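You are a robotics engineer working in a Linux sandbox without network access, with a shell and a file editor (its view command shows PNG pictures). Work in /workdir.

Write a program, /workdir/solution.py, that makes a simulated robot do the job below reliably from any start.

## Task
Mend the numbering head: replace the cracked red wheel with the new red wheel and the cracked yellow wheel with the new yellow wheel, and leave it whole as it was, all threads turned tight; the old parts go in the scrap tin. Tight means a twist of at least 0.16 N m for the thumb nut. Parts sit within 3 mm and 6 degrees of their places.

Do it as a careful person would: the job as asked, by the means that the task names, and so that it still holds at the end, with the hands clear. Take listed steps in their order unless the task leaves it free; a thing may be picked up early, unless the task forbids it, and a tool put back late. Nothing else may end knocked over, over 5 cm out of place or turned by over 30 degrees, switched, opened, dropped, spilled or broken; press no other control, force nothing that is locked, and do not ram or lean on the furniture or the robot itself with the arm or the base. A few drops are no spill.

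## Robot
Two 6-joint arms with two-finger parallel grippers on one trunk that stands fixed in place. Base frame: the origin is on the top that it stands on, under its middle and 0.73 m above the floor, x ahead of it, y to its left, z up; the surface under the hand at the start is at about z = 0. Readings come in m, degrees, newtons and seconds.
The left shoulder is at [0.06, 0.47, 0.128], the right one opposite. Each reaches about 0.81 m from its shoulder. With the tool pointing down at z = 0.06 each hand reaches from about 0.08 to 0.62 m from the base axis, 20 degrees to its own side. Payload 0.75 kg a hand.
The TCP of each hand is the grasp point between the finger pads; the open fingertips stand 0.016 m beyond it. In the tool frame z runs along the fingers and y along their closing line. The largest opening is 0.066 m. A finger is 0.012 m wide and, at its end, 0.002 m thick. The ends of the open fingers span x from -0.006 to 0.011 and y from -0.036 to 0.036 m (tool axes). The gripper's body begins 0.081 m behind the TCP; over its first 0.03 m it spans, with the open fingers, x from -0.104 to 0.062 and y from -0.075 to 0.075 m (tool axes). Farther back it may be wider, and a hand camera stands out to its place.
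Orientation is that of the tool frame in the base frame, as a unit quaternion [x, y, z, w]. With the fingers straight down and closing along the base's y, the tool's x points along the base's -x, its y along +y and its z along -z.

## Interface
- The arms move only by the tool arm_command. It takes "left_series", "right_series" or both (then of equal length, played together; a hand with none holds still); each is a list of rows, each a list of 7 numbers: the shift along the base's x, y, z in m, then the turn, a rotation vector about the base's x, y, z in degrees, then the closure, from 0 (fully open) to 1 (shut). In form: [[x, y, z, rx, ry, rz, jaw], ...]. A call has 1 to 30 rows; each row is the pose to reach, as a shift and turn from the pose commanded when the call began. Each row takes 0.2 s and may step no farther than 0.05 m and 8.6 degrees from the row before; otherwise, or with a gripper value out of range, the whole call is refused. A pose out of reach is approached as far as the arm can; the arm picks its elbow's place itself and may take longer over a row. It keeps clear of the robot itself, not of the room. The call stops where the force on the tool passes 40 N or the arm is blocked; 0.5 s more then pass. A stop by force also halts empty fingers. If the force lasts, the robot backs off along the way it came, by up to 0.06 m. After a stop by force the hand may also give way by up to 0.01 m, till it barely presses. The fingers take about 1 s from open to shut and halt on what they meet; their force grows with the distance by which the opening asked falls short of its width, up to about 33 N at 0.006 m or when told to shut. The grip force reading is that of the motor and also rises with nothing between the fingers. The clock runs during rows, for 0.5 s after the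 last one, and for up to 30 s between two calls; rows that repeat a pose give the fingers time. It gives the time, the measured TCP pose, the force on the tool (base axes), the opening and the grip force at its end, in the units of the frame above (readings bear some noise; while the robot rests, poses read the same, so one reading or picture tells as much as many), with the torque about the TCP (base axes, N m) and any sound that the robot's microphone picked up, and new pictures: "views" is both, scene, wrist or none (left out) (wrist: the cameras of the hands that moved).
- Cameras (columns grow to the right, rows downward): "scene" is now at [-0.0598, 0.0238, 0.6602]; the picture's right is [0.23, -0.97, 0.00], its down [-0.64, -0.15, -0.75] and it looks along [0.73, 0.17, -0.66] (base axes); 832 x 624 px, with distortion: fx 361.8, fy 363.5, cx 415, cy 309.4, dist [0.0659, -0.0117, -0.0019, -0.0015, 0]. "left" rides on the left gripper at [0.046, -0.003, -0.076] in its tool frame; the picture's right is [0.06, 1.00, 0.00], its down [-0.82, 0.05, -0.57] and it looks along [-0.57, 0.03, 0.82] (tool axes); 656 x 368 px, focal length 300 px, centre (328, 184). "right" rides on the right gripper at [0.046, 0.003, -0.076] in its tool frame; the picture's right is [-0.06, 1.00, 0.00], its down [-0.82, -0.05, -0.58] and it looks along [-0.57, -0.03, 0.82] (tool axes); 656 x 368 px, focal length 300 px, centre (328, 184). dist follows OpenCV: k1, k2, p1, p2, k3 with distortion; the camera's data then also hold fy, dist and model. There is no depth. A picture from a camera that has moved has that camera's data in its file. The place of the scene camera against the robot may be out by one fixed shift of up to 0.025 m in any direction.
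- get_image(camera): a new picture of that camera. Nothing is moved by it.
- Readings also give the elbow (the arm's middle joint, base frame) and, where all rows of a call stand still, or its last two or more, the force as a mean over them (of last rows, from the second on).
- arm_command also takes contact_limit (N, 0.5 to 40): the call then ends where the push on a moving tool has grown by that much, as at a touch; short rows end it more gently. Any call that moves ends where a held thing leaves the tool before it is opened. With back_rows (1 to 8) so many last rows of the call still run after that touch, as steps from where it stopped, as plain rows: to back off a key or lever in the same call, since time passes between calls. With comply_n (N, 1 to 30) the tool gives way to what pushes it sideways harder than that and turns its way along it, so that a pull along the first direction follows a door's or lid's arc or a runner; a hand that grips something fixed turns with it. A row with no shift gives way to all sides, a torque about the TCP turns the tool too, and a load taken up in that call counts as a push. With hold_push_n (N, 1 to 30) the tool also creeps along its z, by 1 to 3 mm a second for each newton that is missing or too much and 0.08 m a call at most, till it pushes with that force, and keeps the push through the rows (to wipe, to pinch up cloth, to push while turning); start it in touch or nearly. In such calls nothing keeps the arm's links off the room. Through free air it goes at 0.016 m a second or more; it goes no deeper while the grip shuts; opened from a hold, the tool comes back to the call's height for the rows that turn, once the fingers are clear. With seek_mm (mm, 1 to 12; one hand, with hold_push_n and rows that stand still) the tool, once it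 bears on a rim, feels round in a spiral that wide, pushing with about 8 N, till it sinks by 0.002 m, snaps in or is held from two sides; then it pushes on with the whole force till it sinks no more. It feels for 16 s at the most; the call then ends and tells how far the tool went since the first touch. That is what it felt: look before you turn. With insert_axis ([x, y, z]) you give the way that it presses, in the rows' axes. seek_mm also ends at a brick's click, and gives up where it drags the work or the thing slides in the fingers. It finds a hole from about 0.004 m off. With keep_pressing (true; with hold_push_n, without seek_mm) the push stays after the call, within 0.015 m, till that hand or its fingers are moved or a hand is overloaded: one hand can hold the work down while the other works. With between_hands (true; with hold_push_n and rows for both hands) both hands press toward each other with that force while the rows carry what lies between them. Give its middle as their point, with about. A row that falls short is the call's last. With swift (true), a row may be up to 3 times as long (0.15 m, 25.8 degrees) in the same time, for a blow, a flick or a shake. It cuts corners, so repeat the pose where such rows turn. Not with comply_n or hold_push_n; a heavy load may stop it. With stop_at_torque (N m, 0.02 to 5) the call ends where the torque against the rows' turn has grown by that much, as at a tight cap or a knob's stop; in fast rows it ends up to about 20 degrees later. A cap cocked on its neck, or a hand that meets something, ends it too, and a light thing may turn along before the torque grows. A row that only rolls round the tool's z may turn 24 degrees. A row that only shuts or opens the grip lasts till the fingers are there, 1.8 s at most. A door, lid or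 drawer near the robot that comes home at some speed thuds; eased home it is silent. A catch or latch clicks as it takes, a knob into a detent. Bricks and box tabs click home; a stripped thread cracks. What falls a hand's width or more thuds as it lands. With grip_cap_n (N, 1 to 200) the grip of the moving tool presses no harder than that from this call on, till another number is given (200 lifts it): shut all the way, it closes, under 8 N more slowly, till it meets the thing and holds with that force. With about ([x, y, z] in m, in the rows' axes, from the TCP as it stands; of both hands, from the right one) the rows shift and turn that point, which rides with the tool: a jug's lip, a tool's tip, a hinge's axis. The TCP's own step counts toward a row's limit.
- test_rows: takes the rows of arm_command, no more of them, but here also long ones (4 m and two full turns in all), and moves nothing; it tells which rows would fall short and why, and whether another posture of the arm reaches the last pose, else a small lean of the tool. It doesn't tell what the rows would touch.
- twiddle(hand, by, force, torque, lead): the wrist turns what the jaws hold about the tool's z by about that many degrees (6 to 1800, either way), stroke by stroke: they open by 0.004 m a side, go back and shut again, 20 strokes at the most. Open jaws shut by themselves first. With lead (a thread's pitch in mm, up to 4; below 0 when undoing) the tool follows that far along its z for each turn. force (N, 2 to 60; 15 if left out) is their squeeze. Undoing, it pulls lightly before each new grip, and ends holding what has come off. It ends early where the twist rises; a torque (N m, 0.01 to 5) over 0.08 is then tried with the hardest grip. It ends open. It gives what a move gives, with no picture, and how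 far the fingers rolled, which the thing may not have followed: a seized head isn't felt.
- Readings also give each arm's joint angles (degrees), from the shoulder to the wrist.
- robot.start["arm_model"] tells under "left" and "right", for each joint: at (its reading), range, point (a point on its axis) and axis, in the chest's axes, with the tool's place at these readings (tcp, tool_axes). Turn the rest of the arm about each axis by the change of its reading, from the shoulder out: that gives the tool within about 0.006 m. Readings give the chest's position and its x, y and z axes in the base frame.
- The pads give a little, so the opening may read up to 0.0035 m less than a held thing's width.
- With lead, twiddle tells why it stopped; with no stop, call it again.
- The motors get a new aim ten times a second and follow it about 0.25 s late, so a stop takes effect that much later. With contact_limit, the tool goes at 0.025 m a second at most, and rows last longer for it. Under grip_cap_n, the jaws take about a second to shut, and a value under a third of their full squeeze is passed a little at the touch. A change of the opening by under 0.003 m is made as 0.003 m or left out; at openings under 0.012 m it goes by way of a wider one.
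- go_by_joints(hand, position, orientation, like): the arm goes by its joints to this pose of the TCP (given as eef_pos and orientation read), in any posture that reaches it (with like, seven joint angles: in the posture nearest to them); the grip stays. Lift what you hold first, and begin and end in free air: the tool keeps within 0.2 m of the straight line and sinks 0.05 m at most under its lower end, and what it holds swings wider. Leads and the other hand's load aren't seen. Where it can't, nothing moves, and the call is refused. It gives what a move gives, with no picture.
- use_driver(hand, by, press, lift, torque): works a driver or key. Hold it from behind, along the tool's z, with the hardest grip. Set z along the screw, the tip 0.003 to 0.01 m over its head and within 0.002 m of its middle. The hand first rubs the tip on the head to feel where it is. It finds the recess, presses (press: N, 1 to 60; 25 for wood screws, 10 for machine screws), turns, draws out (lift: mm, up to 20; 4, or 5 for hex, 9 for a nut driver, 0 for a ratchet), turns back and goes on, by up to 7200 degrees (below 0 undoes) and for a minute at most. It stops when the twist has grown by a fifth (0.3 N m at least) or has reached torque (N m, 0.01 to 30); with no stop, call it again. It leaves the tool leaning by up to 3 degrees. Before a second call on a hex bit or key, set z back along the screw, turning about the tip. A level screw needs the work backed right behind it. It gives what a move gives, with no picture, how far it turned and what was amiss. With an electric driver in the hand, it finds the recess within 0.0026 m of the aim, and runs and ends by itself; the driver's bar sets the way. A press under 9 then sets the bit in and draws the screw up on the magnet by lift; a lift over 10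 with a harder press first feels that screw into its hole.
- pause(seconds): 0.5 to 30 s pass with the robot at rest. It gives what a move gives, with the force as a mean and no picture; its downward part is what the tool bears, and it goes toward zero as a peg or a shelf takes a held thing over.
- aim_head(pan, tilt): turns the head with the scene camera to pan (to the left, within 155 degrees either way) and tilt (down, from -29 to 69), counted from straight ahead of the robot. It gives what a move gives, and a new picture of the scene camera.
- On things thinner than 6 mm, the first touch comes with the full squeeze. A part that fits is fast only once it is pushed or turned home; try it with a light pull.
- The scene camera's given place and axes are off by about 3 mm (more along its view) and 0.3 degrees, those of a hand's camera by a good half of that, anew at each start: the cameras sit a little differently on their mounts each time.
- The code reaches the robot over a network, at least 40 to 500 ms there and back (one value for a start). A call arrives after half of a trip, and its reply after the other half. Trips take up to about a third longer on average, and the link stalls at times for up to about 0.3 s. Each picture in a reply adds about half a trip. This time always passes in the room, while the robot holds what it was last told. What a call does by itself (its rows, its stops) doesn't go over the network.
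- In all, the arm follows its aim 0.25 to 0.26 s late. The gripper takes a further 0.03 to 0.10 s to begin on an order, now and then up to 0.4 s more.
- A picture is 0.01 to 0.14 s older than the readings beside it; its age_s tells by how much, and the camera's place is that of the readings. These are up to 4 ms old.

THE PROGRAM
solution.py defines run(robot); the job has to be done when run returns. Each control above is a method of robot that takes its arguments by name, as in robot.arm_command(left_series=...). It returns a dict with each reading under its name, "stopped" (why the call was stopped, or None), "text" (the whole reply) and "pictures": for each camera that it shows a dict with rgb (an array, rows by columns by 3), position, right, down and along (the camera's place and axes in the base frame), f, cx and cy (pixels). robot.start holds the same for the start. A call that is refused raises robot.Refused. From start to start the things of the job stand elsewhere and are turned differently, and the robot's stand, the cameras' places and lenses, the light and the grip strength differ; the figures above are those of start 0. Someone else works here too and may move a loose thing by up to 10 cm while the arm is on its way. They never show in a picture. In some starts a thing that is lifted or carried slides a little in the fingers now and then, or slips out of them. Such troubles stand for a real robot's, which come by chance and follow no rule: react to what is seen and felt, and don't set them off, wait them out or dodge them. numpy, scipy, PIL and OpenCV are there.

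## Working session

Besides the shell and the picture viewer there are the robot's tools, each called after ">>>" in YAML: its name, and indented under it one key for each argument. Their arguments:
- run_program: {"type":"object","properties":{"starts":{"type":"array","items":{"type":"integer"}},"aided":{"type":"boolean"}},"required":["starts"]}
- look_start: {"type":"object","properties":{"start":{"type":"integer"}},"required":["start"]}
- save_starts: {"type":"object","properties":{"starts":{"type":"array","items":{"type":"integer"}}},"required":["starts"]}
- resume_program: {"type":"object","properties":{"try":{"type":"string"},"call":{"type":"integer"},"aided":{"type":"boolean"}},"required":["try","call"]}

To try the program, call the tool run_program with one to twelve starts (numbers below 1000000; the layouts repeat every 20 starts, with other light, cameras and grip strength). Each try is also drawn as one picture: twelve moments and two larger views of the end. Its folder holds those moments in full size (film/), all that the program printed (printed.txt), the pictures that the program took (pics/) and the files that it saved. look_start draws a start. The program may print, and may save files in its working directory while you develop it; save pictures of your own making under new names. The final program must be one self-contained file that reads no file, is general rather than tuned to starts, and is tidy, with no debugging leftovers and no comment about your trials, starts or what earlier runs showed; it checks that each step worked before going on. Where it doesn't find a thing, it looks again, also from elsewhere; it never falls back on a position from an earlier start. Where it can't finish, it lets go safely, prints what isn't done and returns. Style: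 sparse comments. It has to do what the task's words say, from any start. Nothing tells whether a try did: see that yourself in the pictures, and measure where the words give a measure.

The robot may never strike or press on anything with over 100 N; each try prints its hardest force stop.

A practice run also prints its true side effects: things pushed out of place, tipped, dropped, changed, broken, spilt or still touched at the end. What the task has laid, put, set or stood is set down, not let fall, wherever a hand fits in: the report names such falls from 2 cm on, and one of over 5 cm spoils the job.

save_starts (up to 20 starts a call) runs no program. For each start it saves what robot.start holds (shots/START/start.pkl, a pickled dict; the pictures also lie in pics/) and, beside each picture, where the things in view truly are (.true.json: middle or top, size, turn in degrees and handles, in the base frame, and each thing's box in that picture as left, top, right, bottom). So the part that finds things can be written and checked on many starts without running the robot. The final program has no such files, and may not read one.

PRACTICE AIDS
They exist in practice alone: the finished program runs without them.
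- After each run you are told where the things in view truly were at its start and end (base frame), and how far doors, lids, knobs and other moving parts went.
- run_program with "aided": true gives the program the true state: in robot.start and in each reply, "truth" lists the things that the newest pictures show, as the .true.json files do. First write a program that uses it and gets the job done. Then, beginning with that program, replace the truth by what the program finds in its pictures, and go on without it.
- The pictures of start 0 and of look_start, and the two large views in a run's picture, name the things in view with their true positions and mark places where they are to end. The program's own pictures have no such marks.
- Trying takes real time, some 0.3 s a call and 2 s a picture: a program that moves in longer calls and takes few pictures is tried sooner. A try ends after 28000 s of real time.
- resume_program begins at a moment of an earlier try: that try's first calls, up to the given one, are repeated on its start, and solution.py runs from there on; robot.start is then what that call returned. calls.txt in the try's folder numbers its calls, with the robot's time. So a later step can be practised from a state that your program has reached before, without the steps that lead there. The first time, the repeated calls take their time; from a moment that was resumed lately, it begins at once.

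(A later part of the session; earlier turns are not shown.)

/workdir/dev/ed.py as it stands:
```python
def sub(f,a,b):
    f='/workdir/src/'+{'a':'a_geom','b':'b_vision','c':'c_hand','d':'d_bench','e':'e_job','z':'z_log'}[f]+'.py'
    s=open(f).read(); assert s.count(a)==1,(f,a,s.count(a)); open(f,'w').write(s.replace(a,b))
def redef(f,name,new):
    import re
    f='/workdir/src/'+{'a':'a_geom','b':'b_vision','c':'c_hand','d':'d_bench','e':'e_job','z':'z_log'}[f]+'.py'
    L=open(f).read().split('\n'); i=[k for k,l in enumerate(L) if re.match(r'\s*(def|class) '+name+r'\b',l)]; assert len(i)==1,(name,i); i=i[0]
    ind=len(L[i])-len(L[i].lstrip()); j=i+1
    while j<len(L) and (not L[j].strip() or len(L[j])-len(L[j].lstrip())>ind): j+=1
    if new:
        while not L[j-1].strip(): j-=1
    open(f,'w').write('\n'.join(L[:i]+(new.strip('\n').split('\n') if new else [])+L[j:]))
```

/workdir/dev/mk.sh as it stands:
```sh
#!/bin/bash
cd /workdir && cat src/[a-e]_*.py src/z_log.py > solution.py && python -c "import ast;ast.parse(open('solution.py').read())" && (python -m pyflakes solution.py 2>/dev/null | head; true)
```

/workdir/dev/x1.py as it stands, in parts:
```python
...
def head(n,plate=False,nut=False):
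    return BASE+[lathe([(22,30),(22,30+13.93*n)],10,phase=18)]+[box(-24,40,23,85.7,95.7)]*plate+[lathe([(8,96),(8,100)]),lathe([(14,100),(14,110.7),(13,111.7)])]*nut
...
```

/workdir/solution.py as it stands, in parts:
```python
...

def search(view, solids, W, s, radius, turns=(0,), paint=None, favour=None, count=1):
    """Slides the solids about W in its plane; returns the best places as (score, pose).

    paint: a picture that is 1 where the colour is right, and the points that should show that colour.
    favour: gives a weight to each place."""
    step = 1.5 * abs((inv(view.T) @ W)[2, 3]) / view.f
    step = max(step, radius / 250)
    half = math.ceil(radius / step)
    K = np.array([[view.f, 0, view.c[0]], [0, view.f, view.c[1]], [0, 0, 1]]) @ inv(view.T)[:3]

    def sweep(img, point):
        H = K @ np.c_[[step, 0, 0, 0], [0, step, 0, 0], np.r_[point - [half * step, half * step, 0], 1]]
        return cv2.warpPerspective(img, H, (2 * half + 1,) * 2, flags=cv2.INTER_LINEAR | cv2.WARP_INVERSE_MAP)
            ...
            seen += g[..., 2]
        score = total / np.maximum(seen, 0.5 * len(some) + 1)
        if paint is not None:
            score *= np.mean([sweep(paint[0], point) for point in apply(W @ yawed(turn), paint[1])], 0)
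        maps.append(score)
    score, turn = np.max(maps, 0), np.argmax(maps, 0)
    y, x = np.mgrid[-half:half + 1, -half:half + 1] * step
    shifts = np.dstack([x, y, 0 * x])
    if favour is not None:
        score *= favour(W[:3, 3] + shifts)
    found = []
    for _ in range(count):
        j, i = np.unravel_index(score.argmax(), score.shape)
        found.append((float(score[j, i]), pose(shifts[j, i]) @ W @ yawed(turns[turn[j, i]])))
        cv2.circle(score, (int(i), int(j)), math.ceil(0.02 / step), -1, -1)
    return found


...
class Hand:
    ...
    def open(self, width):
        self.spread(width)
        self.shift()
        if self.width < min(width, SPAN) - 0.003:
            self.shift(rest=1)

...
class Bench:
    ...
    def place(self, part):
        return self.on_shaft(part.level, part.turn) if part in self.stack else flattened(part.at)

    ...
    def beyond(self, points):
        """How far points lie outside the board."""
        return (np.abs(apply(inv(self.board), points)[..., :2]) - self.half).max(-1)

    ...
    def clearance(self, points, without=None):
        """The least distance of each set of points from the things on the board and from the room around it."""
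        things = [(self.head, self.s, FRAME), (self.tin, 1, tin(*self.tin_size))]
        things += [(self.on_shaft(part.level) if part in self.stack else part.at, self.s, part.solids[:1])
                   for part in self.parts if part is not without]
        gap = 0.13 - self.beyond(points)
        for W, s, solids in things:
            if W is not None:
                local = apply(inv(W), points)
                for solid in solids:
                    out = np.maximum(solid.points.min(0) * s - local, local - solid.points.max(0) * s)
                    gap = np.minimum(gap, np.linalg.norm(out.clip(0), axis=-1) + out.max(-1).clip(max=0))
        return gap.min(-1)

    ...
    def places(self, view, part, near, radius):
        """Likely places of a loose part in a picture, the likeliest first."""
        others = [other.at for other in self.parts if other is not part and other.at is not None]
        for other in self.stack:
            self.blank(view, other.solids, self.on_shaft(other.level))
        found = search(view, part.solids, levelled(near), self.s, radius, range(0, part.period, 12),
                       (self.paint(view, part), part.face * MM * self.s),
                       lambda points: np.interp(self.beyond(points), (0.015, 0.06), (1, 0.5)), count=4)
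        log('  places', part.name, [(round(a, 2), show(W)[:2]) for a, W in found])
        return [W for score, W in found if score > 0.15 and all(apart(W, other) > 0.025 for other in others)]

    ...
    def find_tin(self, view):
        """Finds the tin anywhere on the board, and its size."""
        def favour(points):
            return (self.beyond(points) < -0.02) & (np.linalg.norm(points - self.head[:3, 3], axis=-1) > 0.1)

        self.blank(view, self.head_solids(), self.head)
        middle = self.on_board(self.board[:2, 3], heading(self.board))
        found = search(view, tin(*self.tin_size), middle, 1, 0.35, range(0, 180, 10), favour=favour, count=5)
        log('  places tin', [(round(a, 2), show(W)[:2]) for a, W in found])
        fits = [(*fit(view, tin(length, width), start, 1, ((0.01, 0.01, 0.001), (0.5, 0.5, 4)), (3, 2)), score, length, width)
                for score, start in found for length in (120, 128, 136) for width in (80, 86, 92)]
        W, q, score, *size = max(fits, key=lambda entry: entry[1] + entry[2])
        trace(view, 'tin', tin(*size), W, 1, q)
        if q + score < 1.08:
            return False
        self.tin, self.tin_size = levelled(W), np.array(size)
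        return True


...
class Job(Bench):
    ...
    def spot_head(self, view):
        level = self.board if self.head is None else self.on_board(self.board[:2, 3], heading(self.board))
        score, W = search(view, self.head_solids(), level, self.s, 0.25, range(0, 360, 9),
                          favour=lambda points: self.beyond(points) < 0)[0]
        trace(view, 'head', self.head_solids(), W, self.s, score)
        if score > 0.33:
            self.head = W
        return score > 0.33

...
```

View /workdir/pics/m.png

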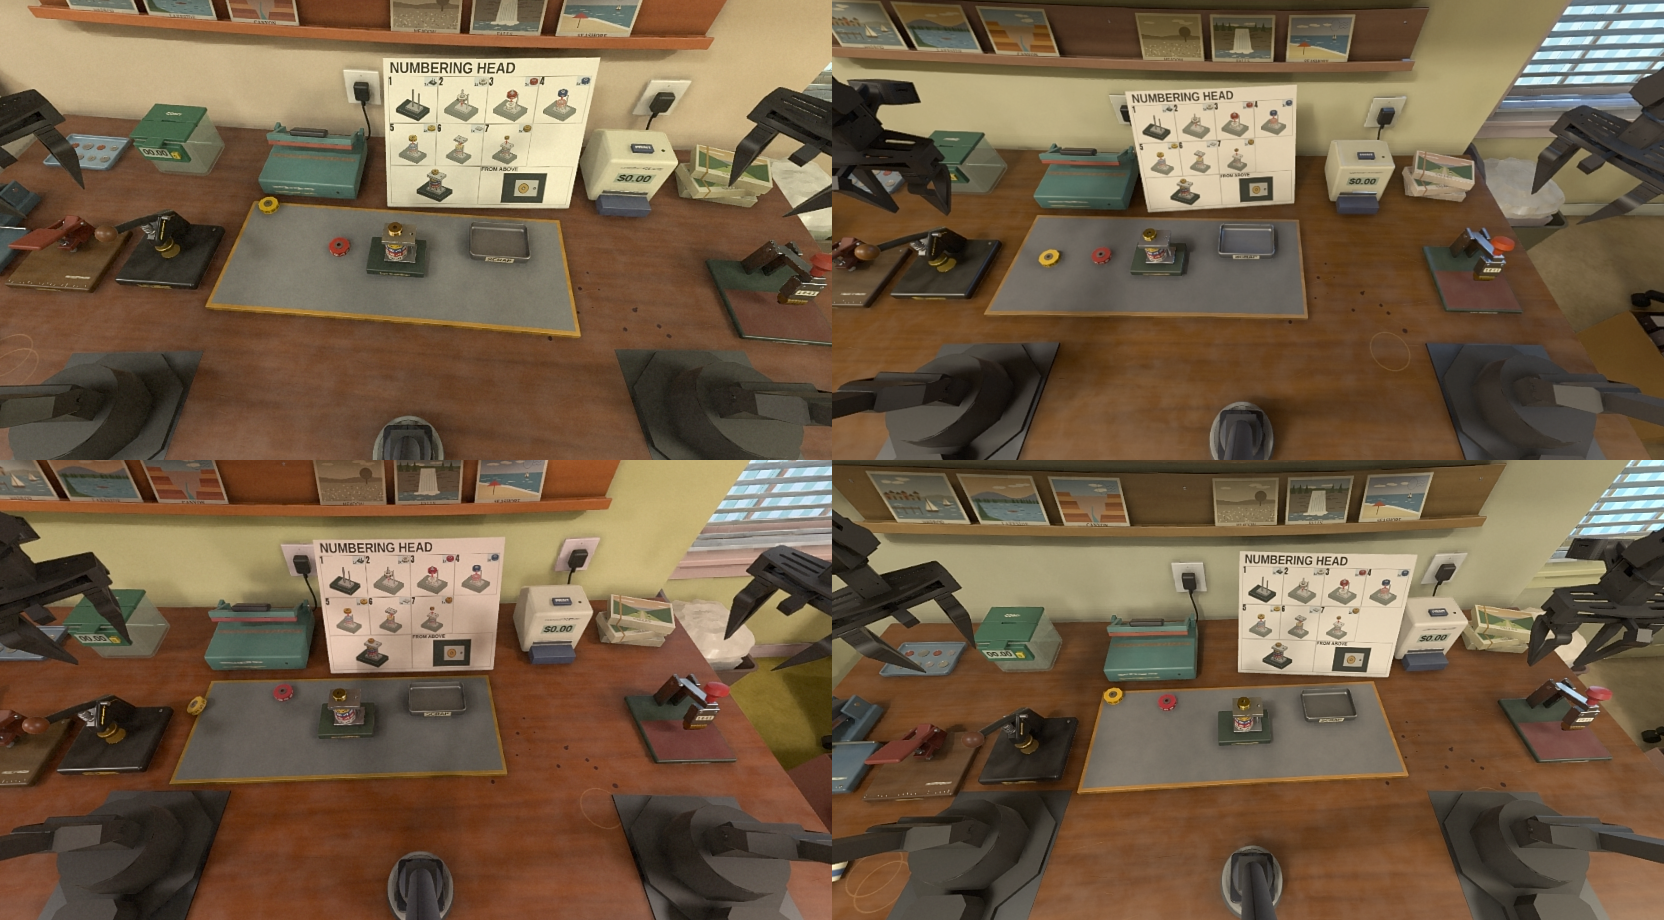

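```bash
cd /workdir && python - <<'E'
exec(open('dev/ed.py').read())
sub('b',"paint=None, favour=None, count=1):","paint=None, handicap=None, count=1):")
sub('b','favour: gives a weight to each place."""','handicap: gives what is taken off the score at each place."""')
sub('b',"    if favour is not None:\n        score *= favour(W[:3, 3] + shifts)","    if handicap is not None:\n        score -= handicap(W[:3, 3] + shifts)")
sub('d',"lambda points: np.interp(self.beyond(points), (0.015, 0.06), (1, 0.5)), count=4)","lambda points: np.interp(self.beyond(points), (0.015, 0.05, 0.13, 0.15), (0, 0.3, 0.3, 1)), count=4)")
sub('d',"""        def favour(points):
            return (self.beyond(points) < -0.02) & (np.linalg.norm(points - self.head[:3, 3], axis=-1) > 0.1)
""","""        def barred(points):
            return (self.beyond(points) > -0.02) | (np.linalg.norm(points - self.head[:3, 3], axis=-1) < 0.1)
""")
sub('d',"favour=favour, count=5)","handicap=barred, count=5)")
sub('e',"favour=lambda points: self.beyond(points) < 0)[0]","handicap=lambda points: self.beyond(points) > 0)[0]")
sub('d',"        gap = 0.13 - self.beyond(points)\n","        gap = 0.13 - np.minimum(self.beyond(points), self.beyond(points + [0.07, 0, 0]))\n")
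E
cat > dev/strip.py <<'E'
"""Builds the final solution.py from src/a-e without the development lines."""
import ast, glob, re, sys
src = ''.join(open(f).read() for f in sorted(glob.glob('/workdir/src/[a-e]_*.py')))
drop = set()
for node in ast.walk(ast.parse(src)):
    if isinstance(node, ast.Expr) and isinstance(node.value, ast.Call) and getattr(node.value.func, 'id', '') in ('log', 'trace', 'keep', 'tell', 'budget'):
        drop |= set(range(node.lineno, node.end_lineno + 1))
out = '\n'.join(l for i, l in enumerate(src.split('\n'), 1) if i not in drop)
ast.parse(out)
assert not re.search(r'(?<![\w.])(log|trace|keep|tell|budget|show)\(', out)
open(sys.argv[1] if len(sys.argv) > 1 else '/workdir/solution.py', 'w').write(out)
print(len(out.split('\n')), 'lines', len(out), 'chars; longest', max(map(len, out.split('\n'))))
E
python dev/strip.py /tmp/final.py; python -m pyflakes /tmp/final.py; bash dev/mk.sh
```

```text
1402 lines 65790 chars; longest 129
python3.13: No module named pyflakes
```

>>> run_program:
  starts: [41,43,44,45,46,48,49,51,56,57,58,40]

```text
start 41: the program ran to its end; ended at 825 s after 539 calls; force stops 0; side effects: none; picture: runs/021_start41/film.png
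truly, at the start (base frame, m): white wheel middle [0.341, 0.149, 0.042], turned -87.0 degrees; red wheel middle [0.378, 0.26, 0.013], turned -123.0 degrees; blue wheel middle [0.341, 0.149, 0.069], turned -87.0 degrees; yellow wheel middle [0.333, 0.478, 0.013], turned 148.0 degrees; end plate middle [0.342, 0.141, 0.094], turned -87.0 degrees; thumb nut middle [0.341, 0.149, 0.107], turned -87.0 degrees; cracked red wheel middle [0.341, 0.149, 0.055], turned -87.0 degrees; cracked yellow wheel middle [0.341, 0.149, 0.082], turned -87.0 degrees; scrap tin top [0.401, -0.05, 0.01], turned -87.0 degrees; scrap tin middle [0.401, -0.05, 0.018], turned -87.0 degrees; service block middle [0.341, 0.149, 0.058], turned -87.0 degrees; grey baize board middle [0.341, 0.149, 0.001], turned -87.0 degrees; leaflet middle [0.6, 0.001, 0.134], turned -90.0 degrees; library seal press lever middle [0.27, 0.601, 0.128], turned to -0.0 degrees (shut 0.0, open 26.0); sleeve heat sealer bar middle [0.59, 0.386, 0.091], turned to -0.0 degrees (shut 0.0, open 24.0); library seal press seal die middle [0.297, 0.603, 0.054], slid to -0.0 (shut 0.0, open 0.016)
truly, at the end (base frame, m): white wheel middle [0.341, 0.149, 0.042], turned -88.0 degrees; red wheel middle [0.341, 0.149, 0.055], turned -88.0 degrees; blue wheel middle [0.341, 0.149, 0.069], turned -88.0 degrees; yellow wheel middle [0.342, 0.149, 0.082], turned -88.0 degrees; end plate middle [0.341, 0.141, 0.094], turned -88.0 degrees; thumb nut middle [0.341, 0.149, 0.107], turned -158.0 degrees; cracked red wheel middle [0.404, -0.031, 0.017], turned -69.0 degrees; cracked yellow wheel middle [0.408, -0.079, 0.017], turned -178.0 degrees; scrap tin top [0.402, -0.05, 0.01], turned -87.0 degrees; library seal press lever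 middle [0.27, 0.601, 0.128], turned to -0.0 degrees (shut 0.0, open 26.0); numbering press knob middle [0.342, -0.546, 0.07], turned to -0.0 degrees (shut 0.0, open 18.0); library seal press seal die middle [0.297, 0.603, 0.054], slid to -0.0 (shut 0.0, open 0.016); numbering press middle [0.346, -0.546, 0.038], turned -87.0 degrees; library seal press middle [0.297, 0.603, 0.045], turned -87.0 degrees; coin counting bank zero key middle [0.505, 0.667, 0.075], slid to -0.0 (shut 0.0, open 0.003); sleeve heat sealer bar middle [0.59, 0.386, 0.091], turned to -0.0 degrees (shut 0.0, open 24.0)
truly, parts that move: library seal press lever turns from 0 (shut) to 26 (open) degrees: -0 at the start, -0 to -0 on the way, -0 at the end; sleeve heat sealer bar turns from 0 (shut) to 24 (open) degrees: -0 at the start, -0 to -0 on the way, -0 at the end; library seal press seal die slides from 0 (shut) to 16 (open) mm: -0 at the start, -0 to -0 on the way, -0 at the end; coin counting bank zero key slides from 0 (shut) to 3 (open) mm: -0 at the start, -0 to -0 on the way, -0 at the end; hole punch lever turns from 0 (shut) to 20 (open) degrees: -0 at the start, -0 to -0 on the way, -0 at the end; numbering press knob turns from 0 (shut) to 18 (open) degrees: -0 at the start, -0 to -0 on the way, -0 at the end; postage printer print key slides from 0 (shut) to 3 (open) mm: -0 at the start, -0 to -0 on the way, -0 at the end

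start 43: the program ran to its end; ended at 887 s after 590 calls; force stops 0; side effects: none; picture: runs/021_start43/film.png
truly, at the start (base frame, m): white wheel middle [0.325, -0.016, 0.041], turned -97.0 degrees; red wheel middle [0.346, 0.096, 0.012], turned -132.0 degrees; blue wheel middle [0.325, -0.016, 0.067], turned -97.0 degrees; yellow wheel middle [0.41, 0.283, 0.012], turned 18.0 degrees; end plate middle [0.324, -0.024, 0.092], turned -97.0 degrees; thumb nut middle [0.325, -0.016, 0.104], turned -97.0 degrees; cracked red wheel middle [0.325, -0.016, 0.054], turned -97.0 degrees; cracked yellow wheel middle [0.325, -0.016, 0.08], turned -97.0 degrees; scrap tin top [0.354, -0.223, 0.01], turned -97.0 degrees; service block middle [0.325, -0.016, 0.057], turned -97.0 degrees; scrap tin middle [0.354, -0.223, 0.017], turned -97.0 degrees; grey baize board middle [0.325, -0.016, 0.0], turned -97.0 degrees; leaflet middle [0.565, -0.18, 0.133], turned -98.0 degrees; sleeve heat sealer bar middle [0.61, 0.176, 0.091], turned to -0.0 degrees (shut 0.0, open 24.0); library seal press lever middle [0.33, 0.442, 0.127], turned to -0.0 degrees (shut 0.0, open 26.0); sleeve heat sealer middle [0.599, 0.177, 0.032], turned -97.0 degrees
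truly, at the end (base frame, m): white wheel middle [0.325, -0.012, 0.041], turned -96.0 degrees; red wheel middle [0.325, -0.013, 0.054], turned -97.0 degrees; blue wheel middle [0.326, -0.012, 0.067], turned -97.0 degrees; yellow wheel middle [0.325, -0.012, 0.08], turned -97.0 degrees; end plate middle [0.325, -0.02, 0.092], turned -96.0 degrees; thumb nut middle [0.325, -0.012, 0.104], turned 39.0 degrees; cracked red wheel middle [0.356, -0.195, 0.016], turned -43.0 degrees; cracked yellow wheel middle [0.35, -0.253, 0.016], turned 173.0 degrees; scrap tin top [0.354, -0.223, 0.01], turned -97.0 degrees; library seal press lever middle [0.33, 0.442, 0.127], turned to -0.0 degrees (shut 0.0, open 26.0); library seal press seal die middle [0.357, 0.438, 0.053], slid to -0.0 (shut 0.0, open 0.016); hole punch lever middle [0.358, 0.63, 0.069], turned to -0.0 degrees (shut 0.0, open 20.0); library seal press middle [0.357, 0.438, 0.044], turned -97.0 degrees; postage printer print key middle [0.501, -0.526, 0.125], slid to -0.0 (shut 0.0, open 0.003); hole punch middle [0.357, 0.63, 0.025], turned -97.0 degrees; numbering press knob middle [0.211, -0.702, 0.069], turned to -0.0 degrees (shut 0.0, open 18.0)
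truly, parts that move: sleeve heat sealer bar turns from 0 (shut) to 24 (open) degrees: -0 at the start, -0 to -0 on the way, -0 at the end; library seal press lever turns from 0 (shut) to 26 (open) degrees: -0 at the start, -0 to -0 on the way, -0 at the end; library seal press seal die slides from 0 (shut) to 16 (open) mm: -0 at the start, -0 to -0 on the way, -0 at the end; hole punch lever turns from 0 (shut) to 20 (open) degrees: -0 at the start, -0 to -0 on the way, -0 at the end; postage printer print key slides from 0 (shut) to 3 (open) mm: -0 at the start, -0 to -0 on the way, -0 at the end; numbering press knob turns from 0 (shut) to 18 (open) degrees: -0 at the start, -0 to -0 on the way, -0 at the end; coin counting bank zero key slides from 0 (shut) to 3 (open) mm: -0 at the start, -0 to -0 on the way, -0 at the end

start 44: the program ran to its end; ended at 636 s after 524 calls; force stops 0; side effects: none; picture: runs/021_start44/film.png
truly, at the start (base frame, m): white wheel middle [0.362, 0.107, 0.048], turned -97.0 degrees; red wheel middle [0.476, 0.186, 0.018], turned -60.0 degrees; blue wheel middle [0.362, 0.107, 0.075], turned -97.0 degrees; yellow wheel middle [0.45, 0.39, 0.018], turned 134.0 degrees; end plate middle [0.361, 0.099, 0.101], turned -97.0 degrees; thumb nut middle [0.362, 0.107, 0.114], turned -97.0 degrees; cracked red wheel middle [0.362, 0.107, 0.061], turned -97.0 degrees; cracked yellow wheel middle [0.362, 0.107, 0.089], turned -97.0 degrees; scrap tin top [0.391, -0.094, 0.015], turned -97.0 degrees; scrap tin middle [0.391, -0.094, 0.022], turned -97.0 degrees; service block middle [0.362, 0.107, 0.064], turned -97.0 degrees; grey baize board middle [0.362, 0.107, 0.005], turned -97.0 degrees; leaflet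 middle [0.616, -0.078, 0.122], turned -103.0 degrees; library seal press lever middle [0.366, 0.565, 0.132], turned to -0.0 degrees (shut 0.0, open 26.0); picture postcard middle [0.732, -0.124, 0.308], turned -97.0 degrees; postage printer print key middle [0.537, -0.403, 0.13], slid to -0.0 (shut 0.0, open 0.003)
truly, at the end (base frame, m): white wheel middle [0.362, 0.107, 0.048], turned -97.0 degrees; red wheel middle [0.362, 0.107, 0.061], turned -97.0 degrees; blue wheel middle [0.362, 0.107, 0.075], turned -97.0 degrees; yellow wheel middle [0.362, 0.107, 0.089], turned -97.0 degrees; end plate middle [0.361, 0.1, 0.101], turned -98.0 degrees; thumb nut middle [0.362, 0.107, 0.114], turned -34.0 degrees; cracked red wheel middle [0.397, -0.064, 0.022], turned -114.0 degrees; cracked yellow wheel middle [0.392, -0.119, 0.022], turned -151.0 degrees; scrap tin top [0.391, -0.094, 0.015], turned -97.0 degrees; library seal press lever middle [0.366, 0.565, 0.132], turned to -0.0 degrees (shut 0.0, open 26.0); numbering press knob middle [0.248, -0.579, 0.075], turned to -0.0 degrees (shut 0.0, open 18.0); library seal press seal die middle [0.393, 0.562, 0.058], slid to -0.0 (shut 0.0, open 0.016); numbering press middle [0.251, -0.579, 0.043], turned -97.0 degrees; postage printer print key middle [0.537, -0.403, 0.13], slid to -0.0 (shut 0.0, open 0.003); library seal press middle [0.393, 0.562, 0.05], turned -97.0 degrees; postage printer middle [0.55, -0.404, 0.062], turned -97.0 degrees
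truly, parts that move: library seal press lever turns from 0 (shut) to 26 (open) degrees: -0 at the start, -0 to -0 on the way, -0 at the end; postage printer print key slides from 0 (shut) to 3 (open) mm: -0 at the start, -0 to -0 on the way, -0 at the end; library seal press seal die slides from 0 (shut) to 16 (open) mm: -0 at the start, -0 to -0 on the way, -0 at the end; numbering press knob turns from 0 (shut) to 18 (open) degrees: -0 at the start, -0 to -0 on the way, -0 at the end; sleeve heat sealer bar turns from 0 (shut) to 24 (open) degrees: -0 at the start, -0 to -0 on the way, -0 at the end; hole punch lever turns from 0 (shut) to 20 (open) degrees: -0 at the start, -0 to -0 on the way, -0 at the end; coin counting bank zero key slides from 0 (shut) to 3 (open) mm: -0 at the start, -0 to -0 on the way, -0 at the end

start 45: the program ran to its end; ended at 796 s after 631 calls; force stops 0; side effects: none; picture: runs/021_start45/film.png
truly, at the start (base frame, m): white wheel middle [0.322, 0.088, 0.043], turned -85.0 degrees; red wheel middle [0.388, 0.194, 0.013], turned 175.0 degrees; blue wheel middle [0.322, 0.088, 0.07], turned -85.0 degrees; yellow wheel middle [0.244, 0.368, 0.013], turned 71.0 degrees; end plate middle [0.323, 0.08, 0.096], turned -85.0 degrees; thumb nut middle [0.322, 0.088, 0.109], turned -85.0 degrees; cracked red wheel middle [0.322, 0.088, 0.056], turned -85.0 degrees; cracked yellow wheel middle [0.322, 0.088, 0.084], turned -85.0 degrees; scrap tin top [0.395, -0.107, 0.01], turned -85.0 degrees; numbering press knob middle [0.356, -0.606, 0.07], turned to -0.0 degrees (shut 0.0, open 18.0); postage printer print key middle [0.602, -0.373, 0.125], slid to -0.0 (shut 0.0, open 0.003); service block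 middle [0.322, 0.088, 0.059], turned -85.0 degrees; grey baize board middle [0.322, 0.088, 0.001], turned -85.0 degrees; numbering press middle [0.36, -0.606, 0.038], turned -85.0 degrees; postage printer middle [0.614, -0.372, 0.058], turned -85.0 degrees; sleeve heat sealer bar middle [0.56, 0.336, 0.091], turned to -0.0 degrees (shut 0.0, open 24.0)
truly, at the end (base frame, m): white wheel middle [0.327, 0.084, 0.043], turned -87.0 degrees; red wheel middle [0.327, 0.084, 0.056], turned -91.0 degrees; blue wheel middle [0.327, 0.084, 0.07], turned -90.0 degrees; yellow wheel middle [0.327, 0.084, 0.084], turned -90.0 degrees; end plate middle [0.327, 0.076, 0.096], turned -91.0 degrees; thumb nut middle [0.327, 0.084, 0.109], turned 135.0 degrees; cracked red wheel middle [0.395, -0.087, 0.017], turned -103.0 degrees; cracked yellow wheel middle [0.401, -0.139, 0.017], turned -103.0 degrees; scrap tin top [0.395, -0.108, 0.01], turned -85.0 degrees; library seal press lever middle [0.23, 0.537, 0.128], turned to -0.0 degrees (shut 0.0, open 26.0); library seal press seal die middle [0.257, 0.539, 0.054], slid to -0.0 (shut 0.0, open 0.016); numbering press knob middle [0.356, -0.606, 0.07], turned to -0.0 degrees (shut 0.0, open 18.0); library seal press middle [0.257, 0.539, 0.045], turned -85.0 degrees; coin counting bank zero key middle [0.462, 0.613, 0.075], slid to -0.0 (shut 0.0, open 0.003); numbering press middle [0.36, -0.606, 0.038], turned -85.0 degrees; sleeve heat sealer bar middle [0.56, 0.336, 0.091], turned to -0.0 degrees (shut 0.0, open 24.0)
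truly, parts that move: numbering press knob turns from 0 (shut) to 18 (open) degrees: -0 at the start, -0 to -0 on the way, -0 at the end; postage printer print key slides from 0 (shut) to 3 (open) mm: -0 at the start, -0 to -0 on the way, -0 at the end; sleeve heat sealer bar turns from 0 (shut) to 24 (open) degrees: -0 at the start, -0 to -0 on the way, -0 at the end; library seal press lever turns from 0 (shut) to 26 (open) degrees: -0 at the start, -0 to -0 on the way, -0 at the end; library seal press seal die slides from 0 (shut) to 16 (open) mm: -0 at the start, -0 to -0 on the way, -0 at the end; coin counting bank zero key slides from 0 (shut) to 3 (open) mm: -0 at the start, -0 to -0 on the way, -0 at the end; hole punch lever turns from 0 (shut) to 20 (open) degrees: -0 at the start, -0 to -0 on the way, -0 at the end; coin counting bank lid turns from 0 (shut) to 100 (open) degrees: -0 at the start, -0 to -0 on the way, -0 at the end

start 46: the program ran to its end; ended at 642 s after 530 calls; force stops 0; side effects: none; picture: runs/021_start46/film.png
truly, at the start (base frame, m): white wheel middle [0.354, 0.194, 0.042], turned -91.0 degrees; red wheel middle [0.366, 0.329, 0.014], turned 49.0 degrees; blue wheel middle [0.354, 0.194, 0.068], turned -91.0 degrees; yellow wheel middle [0.358, 0.442, 0.014], turned 65.0 degrees; end plate middle [0.354, 0.187, 0.093], turned -91.0 degrees; thumb nut middle [0.354, 0.194, 0.106], turned -91.0 degrees; cracked red wheel middle [0.354, 0.194, 0.055], turned -91.0 degrees; cracked yellow wheel middle [0.354, 0.194, 0.081], turned -91.0 degrees; scrap tin top [0.406, -0.006, 0.011], turned -91.0 degrees; scrap tin middle [0.406, -0.006, 0.017], turned -91.0 degrees; library seal press lever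 middle [0.311, 0.65, 0.128], turned to -0.0 degrees (shut 0.0, open 26.0); library seal press seal die middle [0.338, 0.649, 0.054], slid to -0.0 (shut 0.0, open 0.016); service block middle [0.354, 0.194, 0.058], turned -91.0 degrees; sleeve heat sealer bar middle [0.617, 0.415, 0.091], turned to -0.0 degrees (shut 0.0, open 24.0); grey baize board middle [0.354, 0.194, 0.001], turned -91.0 degrees; library seal press middle [0.338, 0.649, 0.045], turned -91.0 degrees
truly, at the end (base frame, m): white wheel middle [0.353, 0.194, 0.042], turned -92.0 degrees; red wheel middle [0.353, 0.194, 0.055], turned -94.0 degrees; blue wheel middle [0.353, 0.194, 0.068], turned -93.0 degrees; yellow wheel middle [0.353, 0.194, 0.081], turned -93.0 degrees; end plate middle [0.353, 0.186, 0.093], turned -92.0 degrees; thumb nut middle [0.353, 0.194, 0.106], turned -151.0 degrees; cracked red wheel middle [0.408, 0.022, 0.017], turned -73.0 degrees; cracked yellow wheel middle [0.406, -0.029, 0.017], turned 144.0 degrees; scrap tin top [0.406, -0.006, 0.011], turned -91.0 degrees; numbering press knob middle [0.312, -0.5, 0.07], turned to -0.0 degrees (shut 0.0, open 18.0); library seal press lever middle [0.311, 0.65, 0.128], turned to -0.0 degrees (shut 0.0, open 26.0); numbering press middle [0.316, -0.5, 0.038], turned -91.0 degrees; library seal press seal die middle [0.338, 0.649, 0.054], slid to -0.0 (shut 0.0, open 0.016); library seal press middle [0.338, 0.649, 0.045], turned -91.0 degrees; postage printer print key middle [0.582, -0.295, 0.125], slid to -0.0 (shut 0.0, open 0.003); service block middle [0.353, 0.194, 0.058], turned -92.0 degrees
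truly, parts that move: library seal press lever turns from 0 (shut) to 26 (open) degrees: -0 at the start, -0 to -0 on the way, -0 at the end; library seal press seal die slides from 0 (shut) to 16 (open) mm: -0 at the start, -0 to -0 on the way, -0 at the end; sleeve heat sealer bar turns from 0 (shut) to 24 (open) degrees: -0 at the start, -0 to -0 on the way, -0 at the end; numbering press knob turns from 0 (shut) to 18 (open) degrees: -0 at the start, -0 to -0 on the way, -0 at the end; postage printer print key slides from 0 (shut) to 3 (open) mm: -0 at the start, -0 to -0 on the way, -0 at the end; coin counting bank zero key slides from 0 (shut) to 3 (open) mm: -0 at the start, -0 to -0 on the way, -0 at the end; coin counting bank lid turns from 0 (shut) to 100 (open) degrees: -0 at the start, -0 to -0 on the way, -0 at the end

start 48: the program ran to its end; ended at 681 s after 534 calls; force stops 0; side effects: none; picture: runs/021_start48/film.png
truly, at the start (base frame, m): white wheel middle [0.319, 0.208, 0.046], turned -92.0 degrees; red wheel middle [0.424, 0.326, 0.017], turned -106.0 degrees; blue wheel middle [0.319, 0.208, 0.074], turned -92.0 degrees; yellow wheel middle [0.438, 0.455, 0.017], turned 58.0 degrees; end plate middle [0.318, 0.2, 0.1], turned -92.0 degrees; thumb nut middle [0.319, 0.208, 0.113], turned -92.0 degrees; cracked red wheel middle [0.319, 0.208, 0.06], turned -92.0 degrees; cracked yellow wheel middle [0.319, 0.208, 0.088], turned -92.0 degrees; scrap tin top [0.362, -0.002, 0.013], turned -92.0 degrees; numbering press knob middle [0.261, -0.486, 0.073], turned to -0.0 degrees (shut 0.0, open 18.0); postcard bundle middle [0.562, -0.513, 0.053], turned -111.0 degrees; numbering press middle [0.264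, -0.486, 0.041], turned -92.0 degrees; postcard bundle middle [0.551, -0.502, 0.031], turned -85.0 degrees; postage printer print key middle [0.535, -0.286, 0.128], slid to -0.0 (shut 0.0, open 0.003); postcard bundle middle [0.556, -0.507, 0.009], turned -102.0 degrees; postage printer middle [0.548, -0.287, 0.061], turned -92.0 degrees
truly, at the end (base frame, m): white wheel middle [0.318, 0.208, 0.046], turned -92.0 degrees; red wheel middle [0.319, 0.207, 0.06], turned -94.0 degrees; blue wheel middle [0.318, 0.207, 0.074], turned -94.0 degrees; yellow wheel middle [0.319, 0.207, 0.088], turned -94.0 degrees; end plate middle [0.318, 0.2, 0.1], turned -91.0 degrees; thumb nut middle [0.318, 0.208, 0.113], turned -174.0 degrees; cracked red wheel middle [0.364, 0.026, 0.02], turned -111.0 degrees; cracked yellow wheel middle [0.364, -0.026, 0.02], turned -109.0 degrees; scrap tin top [0.362, -0.002, 0.013], turned -92.0 degrees; numbering press knob middle [0.261, -0.486, 0.073], turned to -0.0 degrees (shut 0.0, open 18.0); library seal press lever middle [0.286, 0.664, 0.131], turned to -0.0 degrees (shut 0.0, open 26.0); numbering press middle [0.264, -0.486, 0.041], turned -92.0 degrees; library seal press seal die middle [0.313, 0.663, 0.057], slid to -0.0 (shut 0.0, open 0.016); library seal press middle [0.313, 0.663, 0.048], turned -92.0 degrees; postage printer print key middle [0.535, -0.286, 0.128], slid to -0.0 (shut 0.0, open 0.003); postcard bundle middle [0.562, -0.513, 0.053], turned -111.0 degrees
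truly, parts that move: numbering press knob turns from 0 (shut) to 18 (open) degrees: -0 at the start, -0 to -0 on the way, -0 at the end; postage printer print key slides from 0 (shut) to 3 (open) mm: -0 at the start, -0 to -0 on the way, -0 at the end; library seal press lever turns from 0 (shut) to 26 (open) degrees: -0 at the start, -0 to -0 on the way, -0 at the end; library seal press seal die slides from 0 (shut) to 16 (open) mm: -0 at the start, -0 to -0 on the way, -0 at the end; sleeve heat sealer bar turns from 0 (shut) to 24 (open) degrees: -0 at the start, -0 to -0 on the way, -0 at the end

start 49: the program ran to its end; ended at 881 s after 674 calls; force stops 0; side effects: none; picture: runs/021_start49/film.png
truly, at the start (base frame, m): white wheel middle [0.321, 0.125, 0.039], turned -87.0 degrees; red wheel middle [0.27, 0.317, 0.009], turned 49.0 degrees; blue wheel middle [0.321, 0.125, 0.067], turned -87.0 degrees; yellow wheel middle [0.373, 0.459, 0.009], turned -100.0 degrees; end plate middle [0.322, 0.117, 0.092], turned -87.0 degrees; thumb nut middle [0.321, 0.125, 0.106], turned -87.0 degrees; cracked red wheel middle [0.321, 0.125, 0.053], turned -87.0 degrees; cracked yellow wheel middle [0.321, 0.125, 0.08], turned -87.0 degrees; scrap tin top [0.384, -0.071, 0.006], turned -87.0 degrees; service block middle [0.321, 0.125, 0.056], turned -87.0 degrees; scrap tin middle [0.384, -0.071, 0.012], turned -87.0 degrees; grey baize board middle [0.321, 0.125, -0.004], turned -87.0 degrees; sleeve heat sealer bar middle [0.567, 0.365, 0.087], turned to -0.0 degrees (shut 0.0, open 24.0); sleeve heat sealer middle [0.556, 0.364, 0.029], turned -87.0 degrees; leaflet middle [0.592, -0.022, 0.129], turned -87.0 degrees; library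 seal press lever middle [0.244, 0.577, 0.123], turned to -0.0 degrees (shut 0.0, open 26.0)
truly, at the end (base frame, m): white wheel middle [0.322, 0.125, 0.039], turned -85.0 degrees; red wheel middle [0.322, 0.125, 0.053], turned -86.0 degrees; blue wheel middle [0.322, 0.125, 0.067], turned -86.0 degrees; yellow wheel middle [0.322, 0.125, 0.08], turned -86.0 degrees; end plate middle [0.323, 0.117, 0.092], turned -89.0 degrees; thumb nut middle [0.322, 0.125, 0.106], turned 109.0 degrees; cracked red wheel middle [0.382, -0.058, 0.013], turned -177.0 degrees; cracked yellow wheel middle [0.387, -0.109, 0.013], turned -177.0 degrees; scrap tin top [0.384, -0.072, 0.006], turned -87.0 degrees; library seal press lever middle [0.244, 0.577, 0.123], turned to -0.0 degrees (shut 0.0, open 26.0); numbering press knob middle [0.331, -0.57, 0.066], turned to -0.0 degrees (shut 0.0, open 18.0); library seal press seal die middle [0.271, 0.578, 0.049], slid to -0.0 (shut 0.0, open 0.016); library seal press middle [0.271, 0.578, 0.041], turned -87.0 degrees; numbering press middle [0.335, -0.57, 0.034], turned -87.0 degrees; coin counting bank zero key middle [0.478, 0.645, 0.071], slid to -0.0 (shut 0.0, open 0.003); postage printer print key middle [0.585, -0.345, 0.121], slid to -0.0 (shut 0.0, open 0.003)
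truly, parts that move: sleeve heat sealer bar turns from 0 (shut) to 24 (open) degrees: -0 at the start, -0 to -0 on the way, -0 at the end; library seal press lever turns from 0 (shut) to 26 (open) degrees: -0 at the start, -0 to -0 on the way, -0 at the end; library seal press seal die slides from 0 (shut) to 16 (open) mm: -0 at the start, -0 to -0 on the way, -0 at the end; coin counting bank zero key slides from 0 (shut) to 3 (open) mm: -0 at the start, -0 to -0 on the way, -0 at the end; postage printer print key slides from 0 (shut) to 3 (open) mm: -0 at the start, -0 to -0 on the way, -0 at the end; numbering press knob turns from 0 (shut) to 18 (open) degrees: -0 at the start, -0 to -0 on the way, -0 at the end

start 51: the program ran to its end; ended at 805 s after 613 calls; force stops 0; side effects: none; picture: runs/021_start51/film.png
truly, at the start (base frame, m): white wheel middle [0.333, 0.077, 0.047], turned -94.0 degrees; red wheel middle [0.445, 0.157, 0.018], turned -36.0 degrees; blue wheel middle [0.333, 0.077, 0.074], turned -94.0 degrees; yellow wheel middle [0.473, 0.354, 0.018], turned 32.0 degrees; end plate middle [0.332, 0.069, 0.099], turned -94.0 degrees; thumb nut middle [0.333, 0.077, 0.113], turned -94.0 degrees; cracked red wheel middle [0.333, 0.077, 0.061], turned -94.0 degrees; cracked yellow wheel middle [0.333, 0.077, 0.088], turned -94.0 degrees; scrap tin top [0.37, -0.127, 0.015], turned -94.0 degrees; scrap tin middle [0.37, -0.127, 0.023], turned -94.0 degrees; service block middle [0.333, 0.077, 0.063], turned -94.0 degrees; grey baize board middle [0.333, 0.077, 0.005], turned -94.0 degrees; leaflet middle [0.577, -0.091, 0.138], turned -94.0 degrees; sleeve heat sealer bar middle [0.608, 0.283, 0.096], turned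 to -0.0 degrees (shut 0.0, open 24.0); sleeve heat sealer middle [0.597, 0.283, 0.038], turned -94.0 degrees; library seal press lever middle [0.315, 0.534, 0.132], turned to -0.0 degrees (shut 0.0, open 26.0)
truly, at the end (base frame, m): white wheel middle [0.333, 0.075, 0.047], turned -96.0 degrees; red wheel middle [0.333, 0.075, 0.061], turned -96.0 degrees; blue wheel middle [0.333, 0.075, 0.074], turned -96.0 degrees; yellow wheel middle [0.333, 0.075, 0.088], turned -96.0 degrees; end plate middle [0.332, 0.067, 0.099], turned -94.0 degrees; thumb nut middle [0.333, 0.075, 0.113], turned -161.0 degrees; cracked red wheel middle [0.381, -0.096, 0.022], turned -113.0 degrees; cracked yellow wheel middle [0.375, -0.143, 0.022], turned -149.0 degrees; scrap tin top [0.371, -0.127, 0.015], turned -95.0 degrees; library seal press lever middle [0.315, 0.534, 0.132], turned to -0.0 degrees (shut 0.0, open 26.0); library seal press seal die middle [0.342, 0.532, 0.059], slid to -0.0 (shut 0.0, open 0.016); numbering press knob middle [0.253, -0.614, 0.075], turned to -0.0 degrees (shut 0.0, open 18.0); library seal press middle [0.342, 0.532, 0.05], turned -94.0 degrees; postage printer print key middle [0.533, -0.424, 0.13], slid to -0.0 (shut 0.0, open 0.003); numbering press middle [0.256, -0.614, 0.043], turned -94.0 degrees; hole punch lever middle [0.333, 0.724, 0.075], turned to -0.0 degrees (shut 0.0, open 20.0)
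truly, parts that move: sleeve heat sealer bar turns from 0 (shut) to 24 (open) degrees: -0 at the start, -0 to -0 on the way, -0 at the end; library seal press lever turns from 0 (shut) to 26 (open) degrees: -0 at the start, -0 to -0 on the way, -0 at the end; library seal press seal die slides from 0 (shut) to 16 (open) mm: -0 at the start, -0 to -0 on the way, -0 at the end; numbering press knob turns from 0 (shut) to 18 (open) degrees: -0 at the start, -0 to -0 on the way, -0 at the end; postage printer print key slides from 0 (shut) to 3 (open) mm: -0 at the start, -0 to -0 on the way, -0 at the end; hole punch lever turns from 0 (shut) to 20 (open) degrees: -0 at the start, -0 to -0 on the way, -0 at the end; coin counting bank zero key slides from 0 (shut) to 3 (open) mm: -0 at the start, -0 to -0 on the way, -0 at the end

start 56: the program ran to its end; ended at 673 s after 570 calls; force stops 0; side effects: none; picture: runs/021_start56/film.png
truly, at the start (base frame, m): white wheel middle [0.357, 0.169, 0.043], turned -97.0 degrees; red wheel middle [0.377, 0.329, 0.015], turned -177.0 degrees; blue wheel middle [0.357, 0.169, 0.07], turned -97.0 degrees; yellow wheel middle [0.394, 0.43, 0.015], turned 136.0 degrees; end plate middle [0.356, 0.162, 0.095], turned -97.0 degrees; thumb nut middle [0.357, 0.169, 0.108], turned -97.0 degrees; cracked red wheel middle [0.357, 0.169, 0.057], turned -97.0 degrees; cracked yellow wheel middle [0.357, 0.169, 0.083], turned -97.0 degrees; scrap tin top [0.387, -0.043, 0.012], turned -97.0 degrees; postage printer print key middle [0.534, -0.34, 0.126], slid to -0.0 (shut 0.0, open 0.003); postcard bundle middle [0.543, -0.568, 0.051], turned -116.0 degrees; postcard bundle middle [0.533, -0.557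, 0.029], turned -90.0 degrees; numbering press middle [0.249, -0.518, 0.039], turned -97.0 degrees; postage printer middle [0.546, -0.342, 0.059], turned -97.0 degrees; postcard bundle middle [0.538, -0.562, 0.007], turned -107.0 degrees; postage printer plug middle [0.692, -0.44, 0.126], turned -97.0 degrees
truly, at the end (base frame, m): white wheel middle [0.353, 0.169, 0.043], turned -101.0 degrees; red wheel middle [0.353, 0.168, 0.057], turned -103.0 degrees; blue wheel middle [0.353, 0.168, 0.07], turned -101.0 degrees; yellow wheel middle [0.353, 0.169, 0.083], turned -101.0 degrees; end plate middle [0.351, 0.161, 0.095], turned -102.0 degrees; thumb nut middle [0.353, 0.168, 0.108], turned 0.0 degrees; cracked red wheel middle [0.389, -0.027, 0.019], turned -80.0 degrees; cracked yellow wheel middle [0.38, -0.076, 0.019], turned -115.0 degrees; scrap tin top [0.387, -0.043, 0.012], turned -97.0 degrees; numbering press knob middle [0.245, -0.517, 0.071], turned to -0.0 degrees (shut 0.0, open 18.0); library seal press lever middle [0.361, 0.627, 0.129], turned to -0.0 degrees (shut 0.0, open 26.0); numbering press middle [0.249, -0.518, 0.039], turned -97.0 degrees; library seal press seal die middle [0.387, 0.624, 0.055], slid to -0.0 (shut 0.0, open 0.016); postage printer print key middle [0.534, -0.34, 0.126], slid to -0.0 (shut 0.0, open 0.003); library seal press middle [0.387, 0.624, 0.046], turned -97.0 degrees; postcard bundle middle [0.543, -0.568, 0.051], turned -116.0 degrees
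truly, parts that move: postage printer print key slides from 0 (shut) to 3 (open) mm: -0 at the start, -0 to -0 on the way, -0 at the end; library seal press lever turns from 0 (shut) to 26 (open) degrees: -0 at the start, -0 to -0 on the way, -0 at the end; library seal press seal die slides from 0 (shut) to 16 (open) mm: -0 at the start, -0 to -0 on the way, -0 at the end; numbering press knob turns from 0 (shut) to 18 (open) degrees: -0 at the start, -0 to -0 on the way, -0 at the end; sleeve heat sealer bar turns from 0 (shut) to 24 (open) degrees: -0 at the start, -0 to -0 on the way, -0 at the end

start 57: the program ran to its end; ended at 849 s after 625 calls; force stops 0; side effects: none; picture: runs/021_start57/film.png
truly, at the start (base frame, m): white wheel middle [0.322, 0.069, 0.041], turned -88.0 degrees; red wheel middle [0.389, 0.271, 0.012], turned 78.0 degrees; blue wheel middle [0.322, 0.069, 0.067], turned -88.0 degrees; yellow wheel middle [0.363, 0.341, 0.012], turned -10.0 degrees; end plate middle [0.322, 0.062, 0.092], turned -88.0 degrees; thumb nut middle [0.322, 0.069, 0.105], turned -88.0 degrees; cracked red wheel middle [0.322, 0.069, 0.054], turned -88.0 degrees; cracked yellow wheel middle [0.322, 0.069, 0.081], turned -88.0 degrees; scrap tin top [0.382, -0.139, 0.009], turned -88.0 degrees; postage printer print key middle [0.574, -0.408, 0.123], slid to -0.0 (shut 0.0, open 0.003); sleeve heat sealer bar middle [0.574, 0.303, 0.089], turned to -0.0 degrees (shut 0.0, open 24.0); numbering press knob middle [0.315, -0.626, 0.068], turned to -0.0 degrees (shut 0.0, open 18.0); sleeve heat sealer middle [0.563, 0.302, 0.031], turned -88.0 degrees; postage printer middle [0.586, -0.407, 0.056], turned -88.0 degrees;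 service block middle [0.322, 0.069, 0.057], turned -88.0 degrees; numbering press middle [0.319, -0.626, 0.036], turned -88.0 degrees
truly, at the end (base frame, m): white wheel middle [0.323, 0.069, 0.041], turned -88.0 degrees; red wheel middle [0.323, 0.069, 0.054], turned -87.0 degrees; blue wheel middle [0.323, 0.069, 0.067], turned -88.0 degrees; yellow wheel middle [0.323, 0.069, 0.081], turned -88.0 degrees; end plate middle [0.323, 0.061, 0.092], turned -88.0 degrees; thumb nut middle [0.323, 0.069, 0.105], turned 102.0 degrees; cracked red wheel middle [0.384, -0.117, 0.016], turned 146.0 degrees; cracked yellow wheel middle [0.384, -0.169, 0.016], turned 72.0 degrees; scrap tin top [0.382, -0.139, 0.009], turned -88.0 degrees; library seal press lever middle [0.256, 0.523, 0.126], turned to -0.0 degrees (shut 0.0, open 26.0); library seal press seal die middle [0.283, 0.524, 0.052], slid to -0.0 (shut 0.0, open 0.016); numbering press knob middle [0.315, -0.626, 0.068], turned to -0.0 degrees (shut 0.0, open 18.0); library seal press middle [0.283, 0.524, 0.043], turned -88.0 degrees; coin counting bank zero key middle [0.492, 0.585, 0.073], slid to -0.0 (shut 0.0, open 0.003); hole punch lever middle [0.254, 0.712, 0.068], turned to -0.0 degrees (shut 0.0, open 20.0); numbering press middle [0.319, -0.626, 0.036], turned -88.0 degrees
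truly, parts that move: postage printer print key slides from 0 (shut) to 3 (open) mm: -0 at the start, -0 to -0 on the way, -0 at the end; sleeve heat sealer bar turns from 0 (shut) to 24 (open) degrees: -0 at the start, -0 to -0 on the way, -0 at the end; numbering press knob turns from 0 (shut) to 18 (open) degrees: -0 at the start, -0 to -0 on the way, -0 at the end; library seal press lever turns from 0 (shut) to 26 (open) degrees: -0 at the start, -0 to -0 on the way, -0 at the end; library seal press seal die slides from 0 (shut) to 16 (open) mm: -0 at the start, -0 to -0 on the way, -0 at the end; coin counting bank zero key slides from 0 (shut) to 3 (open) mm: -0 at the start, -0 to -0 on the way, -0 at the end; hole punch lever turns from 0 (shut) to 20 (open) degrees: -0 at the start, -0 to -0 on the way, -0 at the end

start 58: the program ran to its end; ended at 866 s after 597 calls; force stops 0; side effects: none; picture: runs/021_start58/film.png
truly, at the start (base frame, m): white wheel middle [0.305, 0.015, 0.046], turned -87.0 degrees; red wheel middle [0.378, 0.2, 0.017], turned 35.0 degrees; blue wheel middle [0.305, 0.015, 0.073], turned -87.0 degrees; yellow wheel middle [0.396, 0.33, 0.017], turned 26.0 degrees; end plate middle [0.306, 0.008, 0.098], turned -87.0 degrees; thumb nut middle [0.305, 0.015, 0.111], turned -87.0 degrees; cracked red wheel middle [0.305, 0.015, 0.06], turned -87.0 degrees; cracked yellow wheel middle [0.305, 0.015, 0.087], turned -87.0 degrees; scrap tin top [0.369, -0.185, 0.014], turned -87.0 degrees; postage printer print key middle [0.568, -0.456, 0.129], slid to -0.0 (shut 0.0, open 0.003); service block middle [0.305, 0.015, 0.063], turned -87.0 degrees; grey baize board middle [0.305, 0.015, 0.005],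 turned -87.0 degrees; postage printer middle [0.58, -0.455, 0.062], turned -87.0 degrees; numbering press knob middle [0.313, -0.68, 0.074], turned to -0.0 degrees (shut 0.0, open 18.0); sleeve heat sealer bar middle [0.552, 0.254, 0.096], turned to -0.0 degrees (shut 0.0, open 24.0); numbering press middle [0.317, -0.68, 0.042], turned -87.0 degrees
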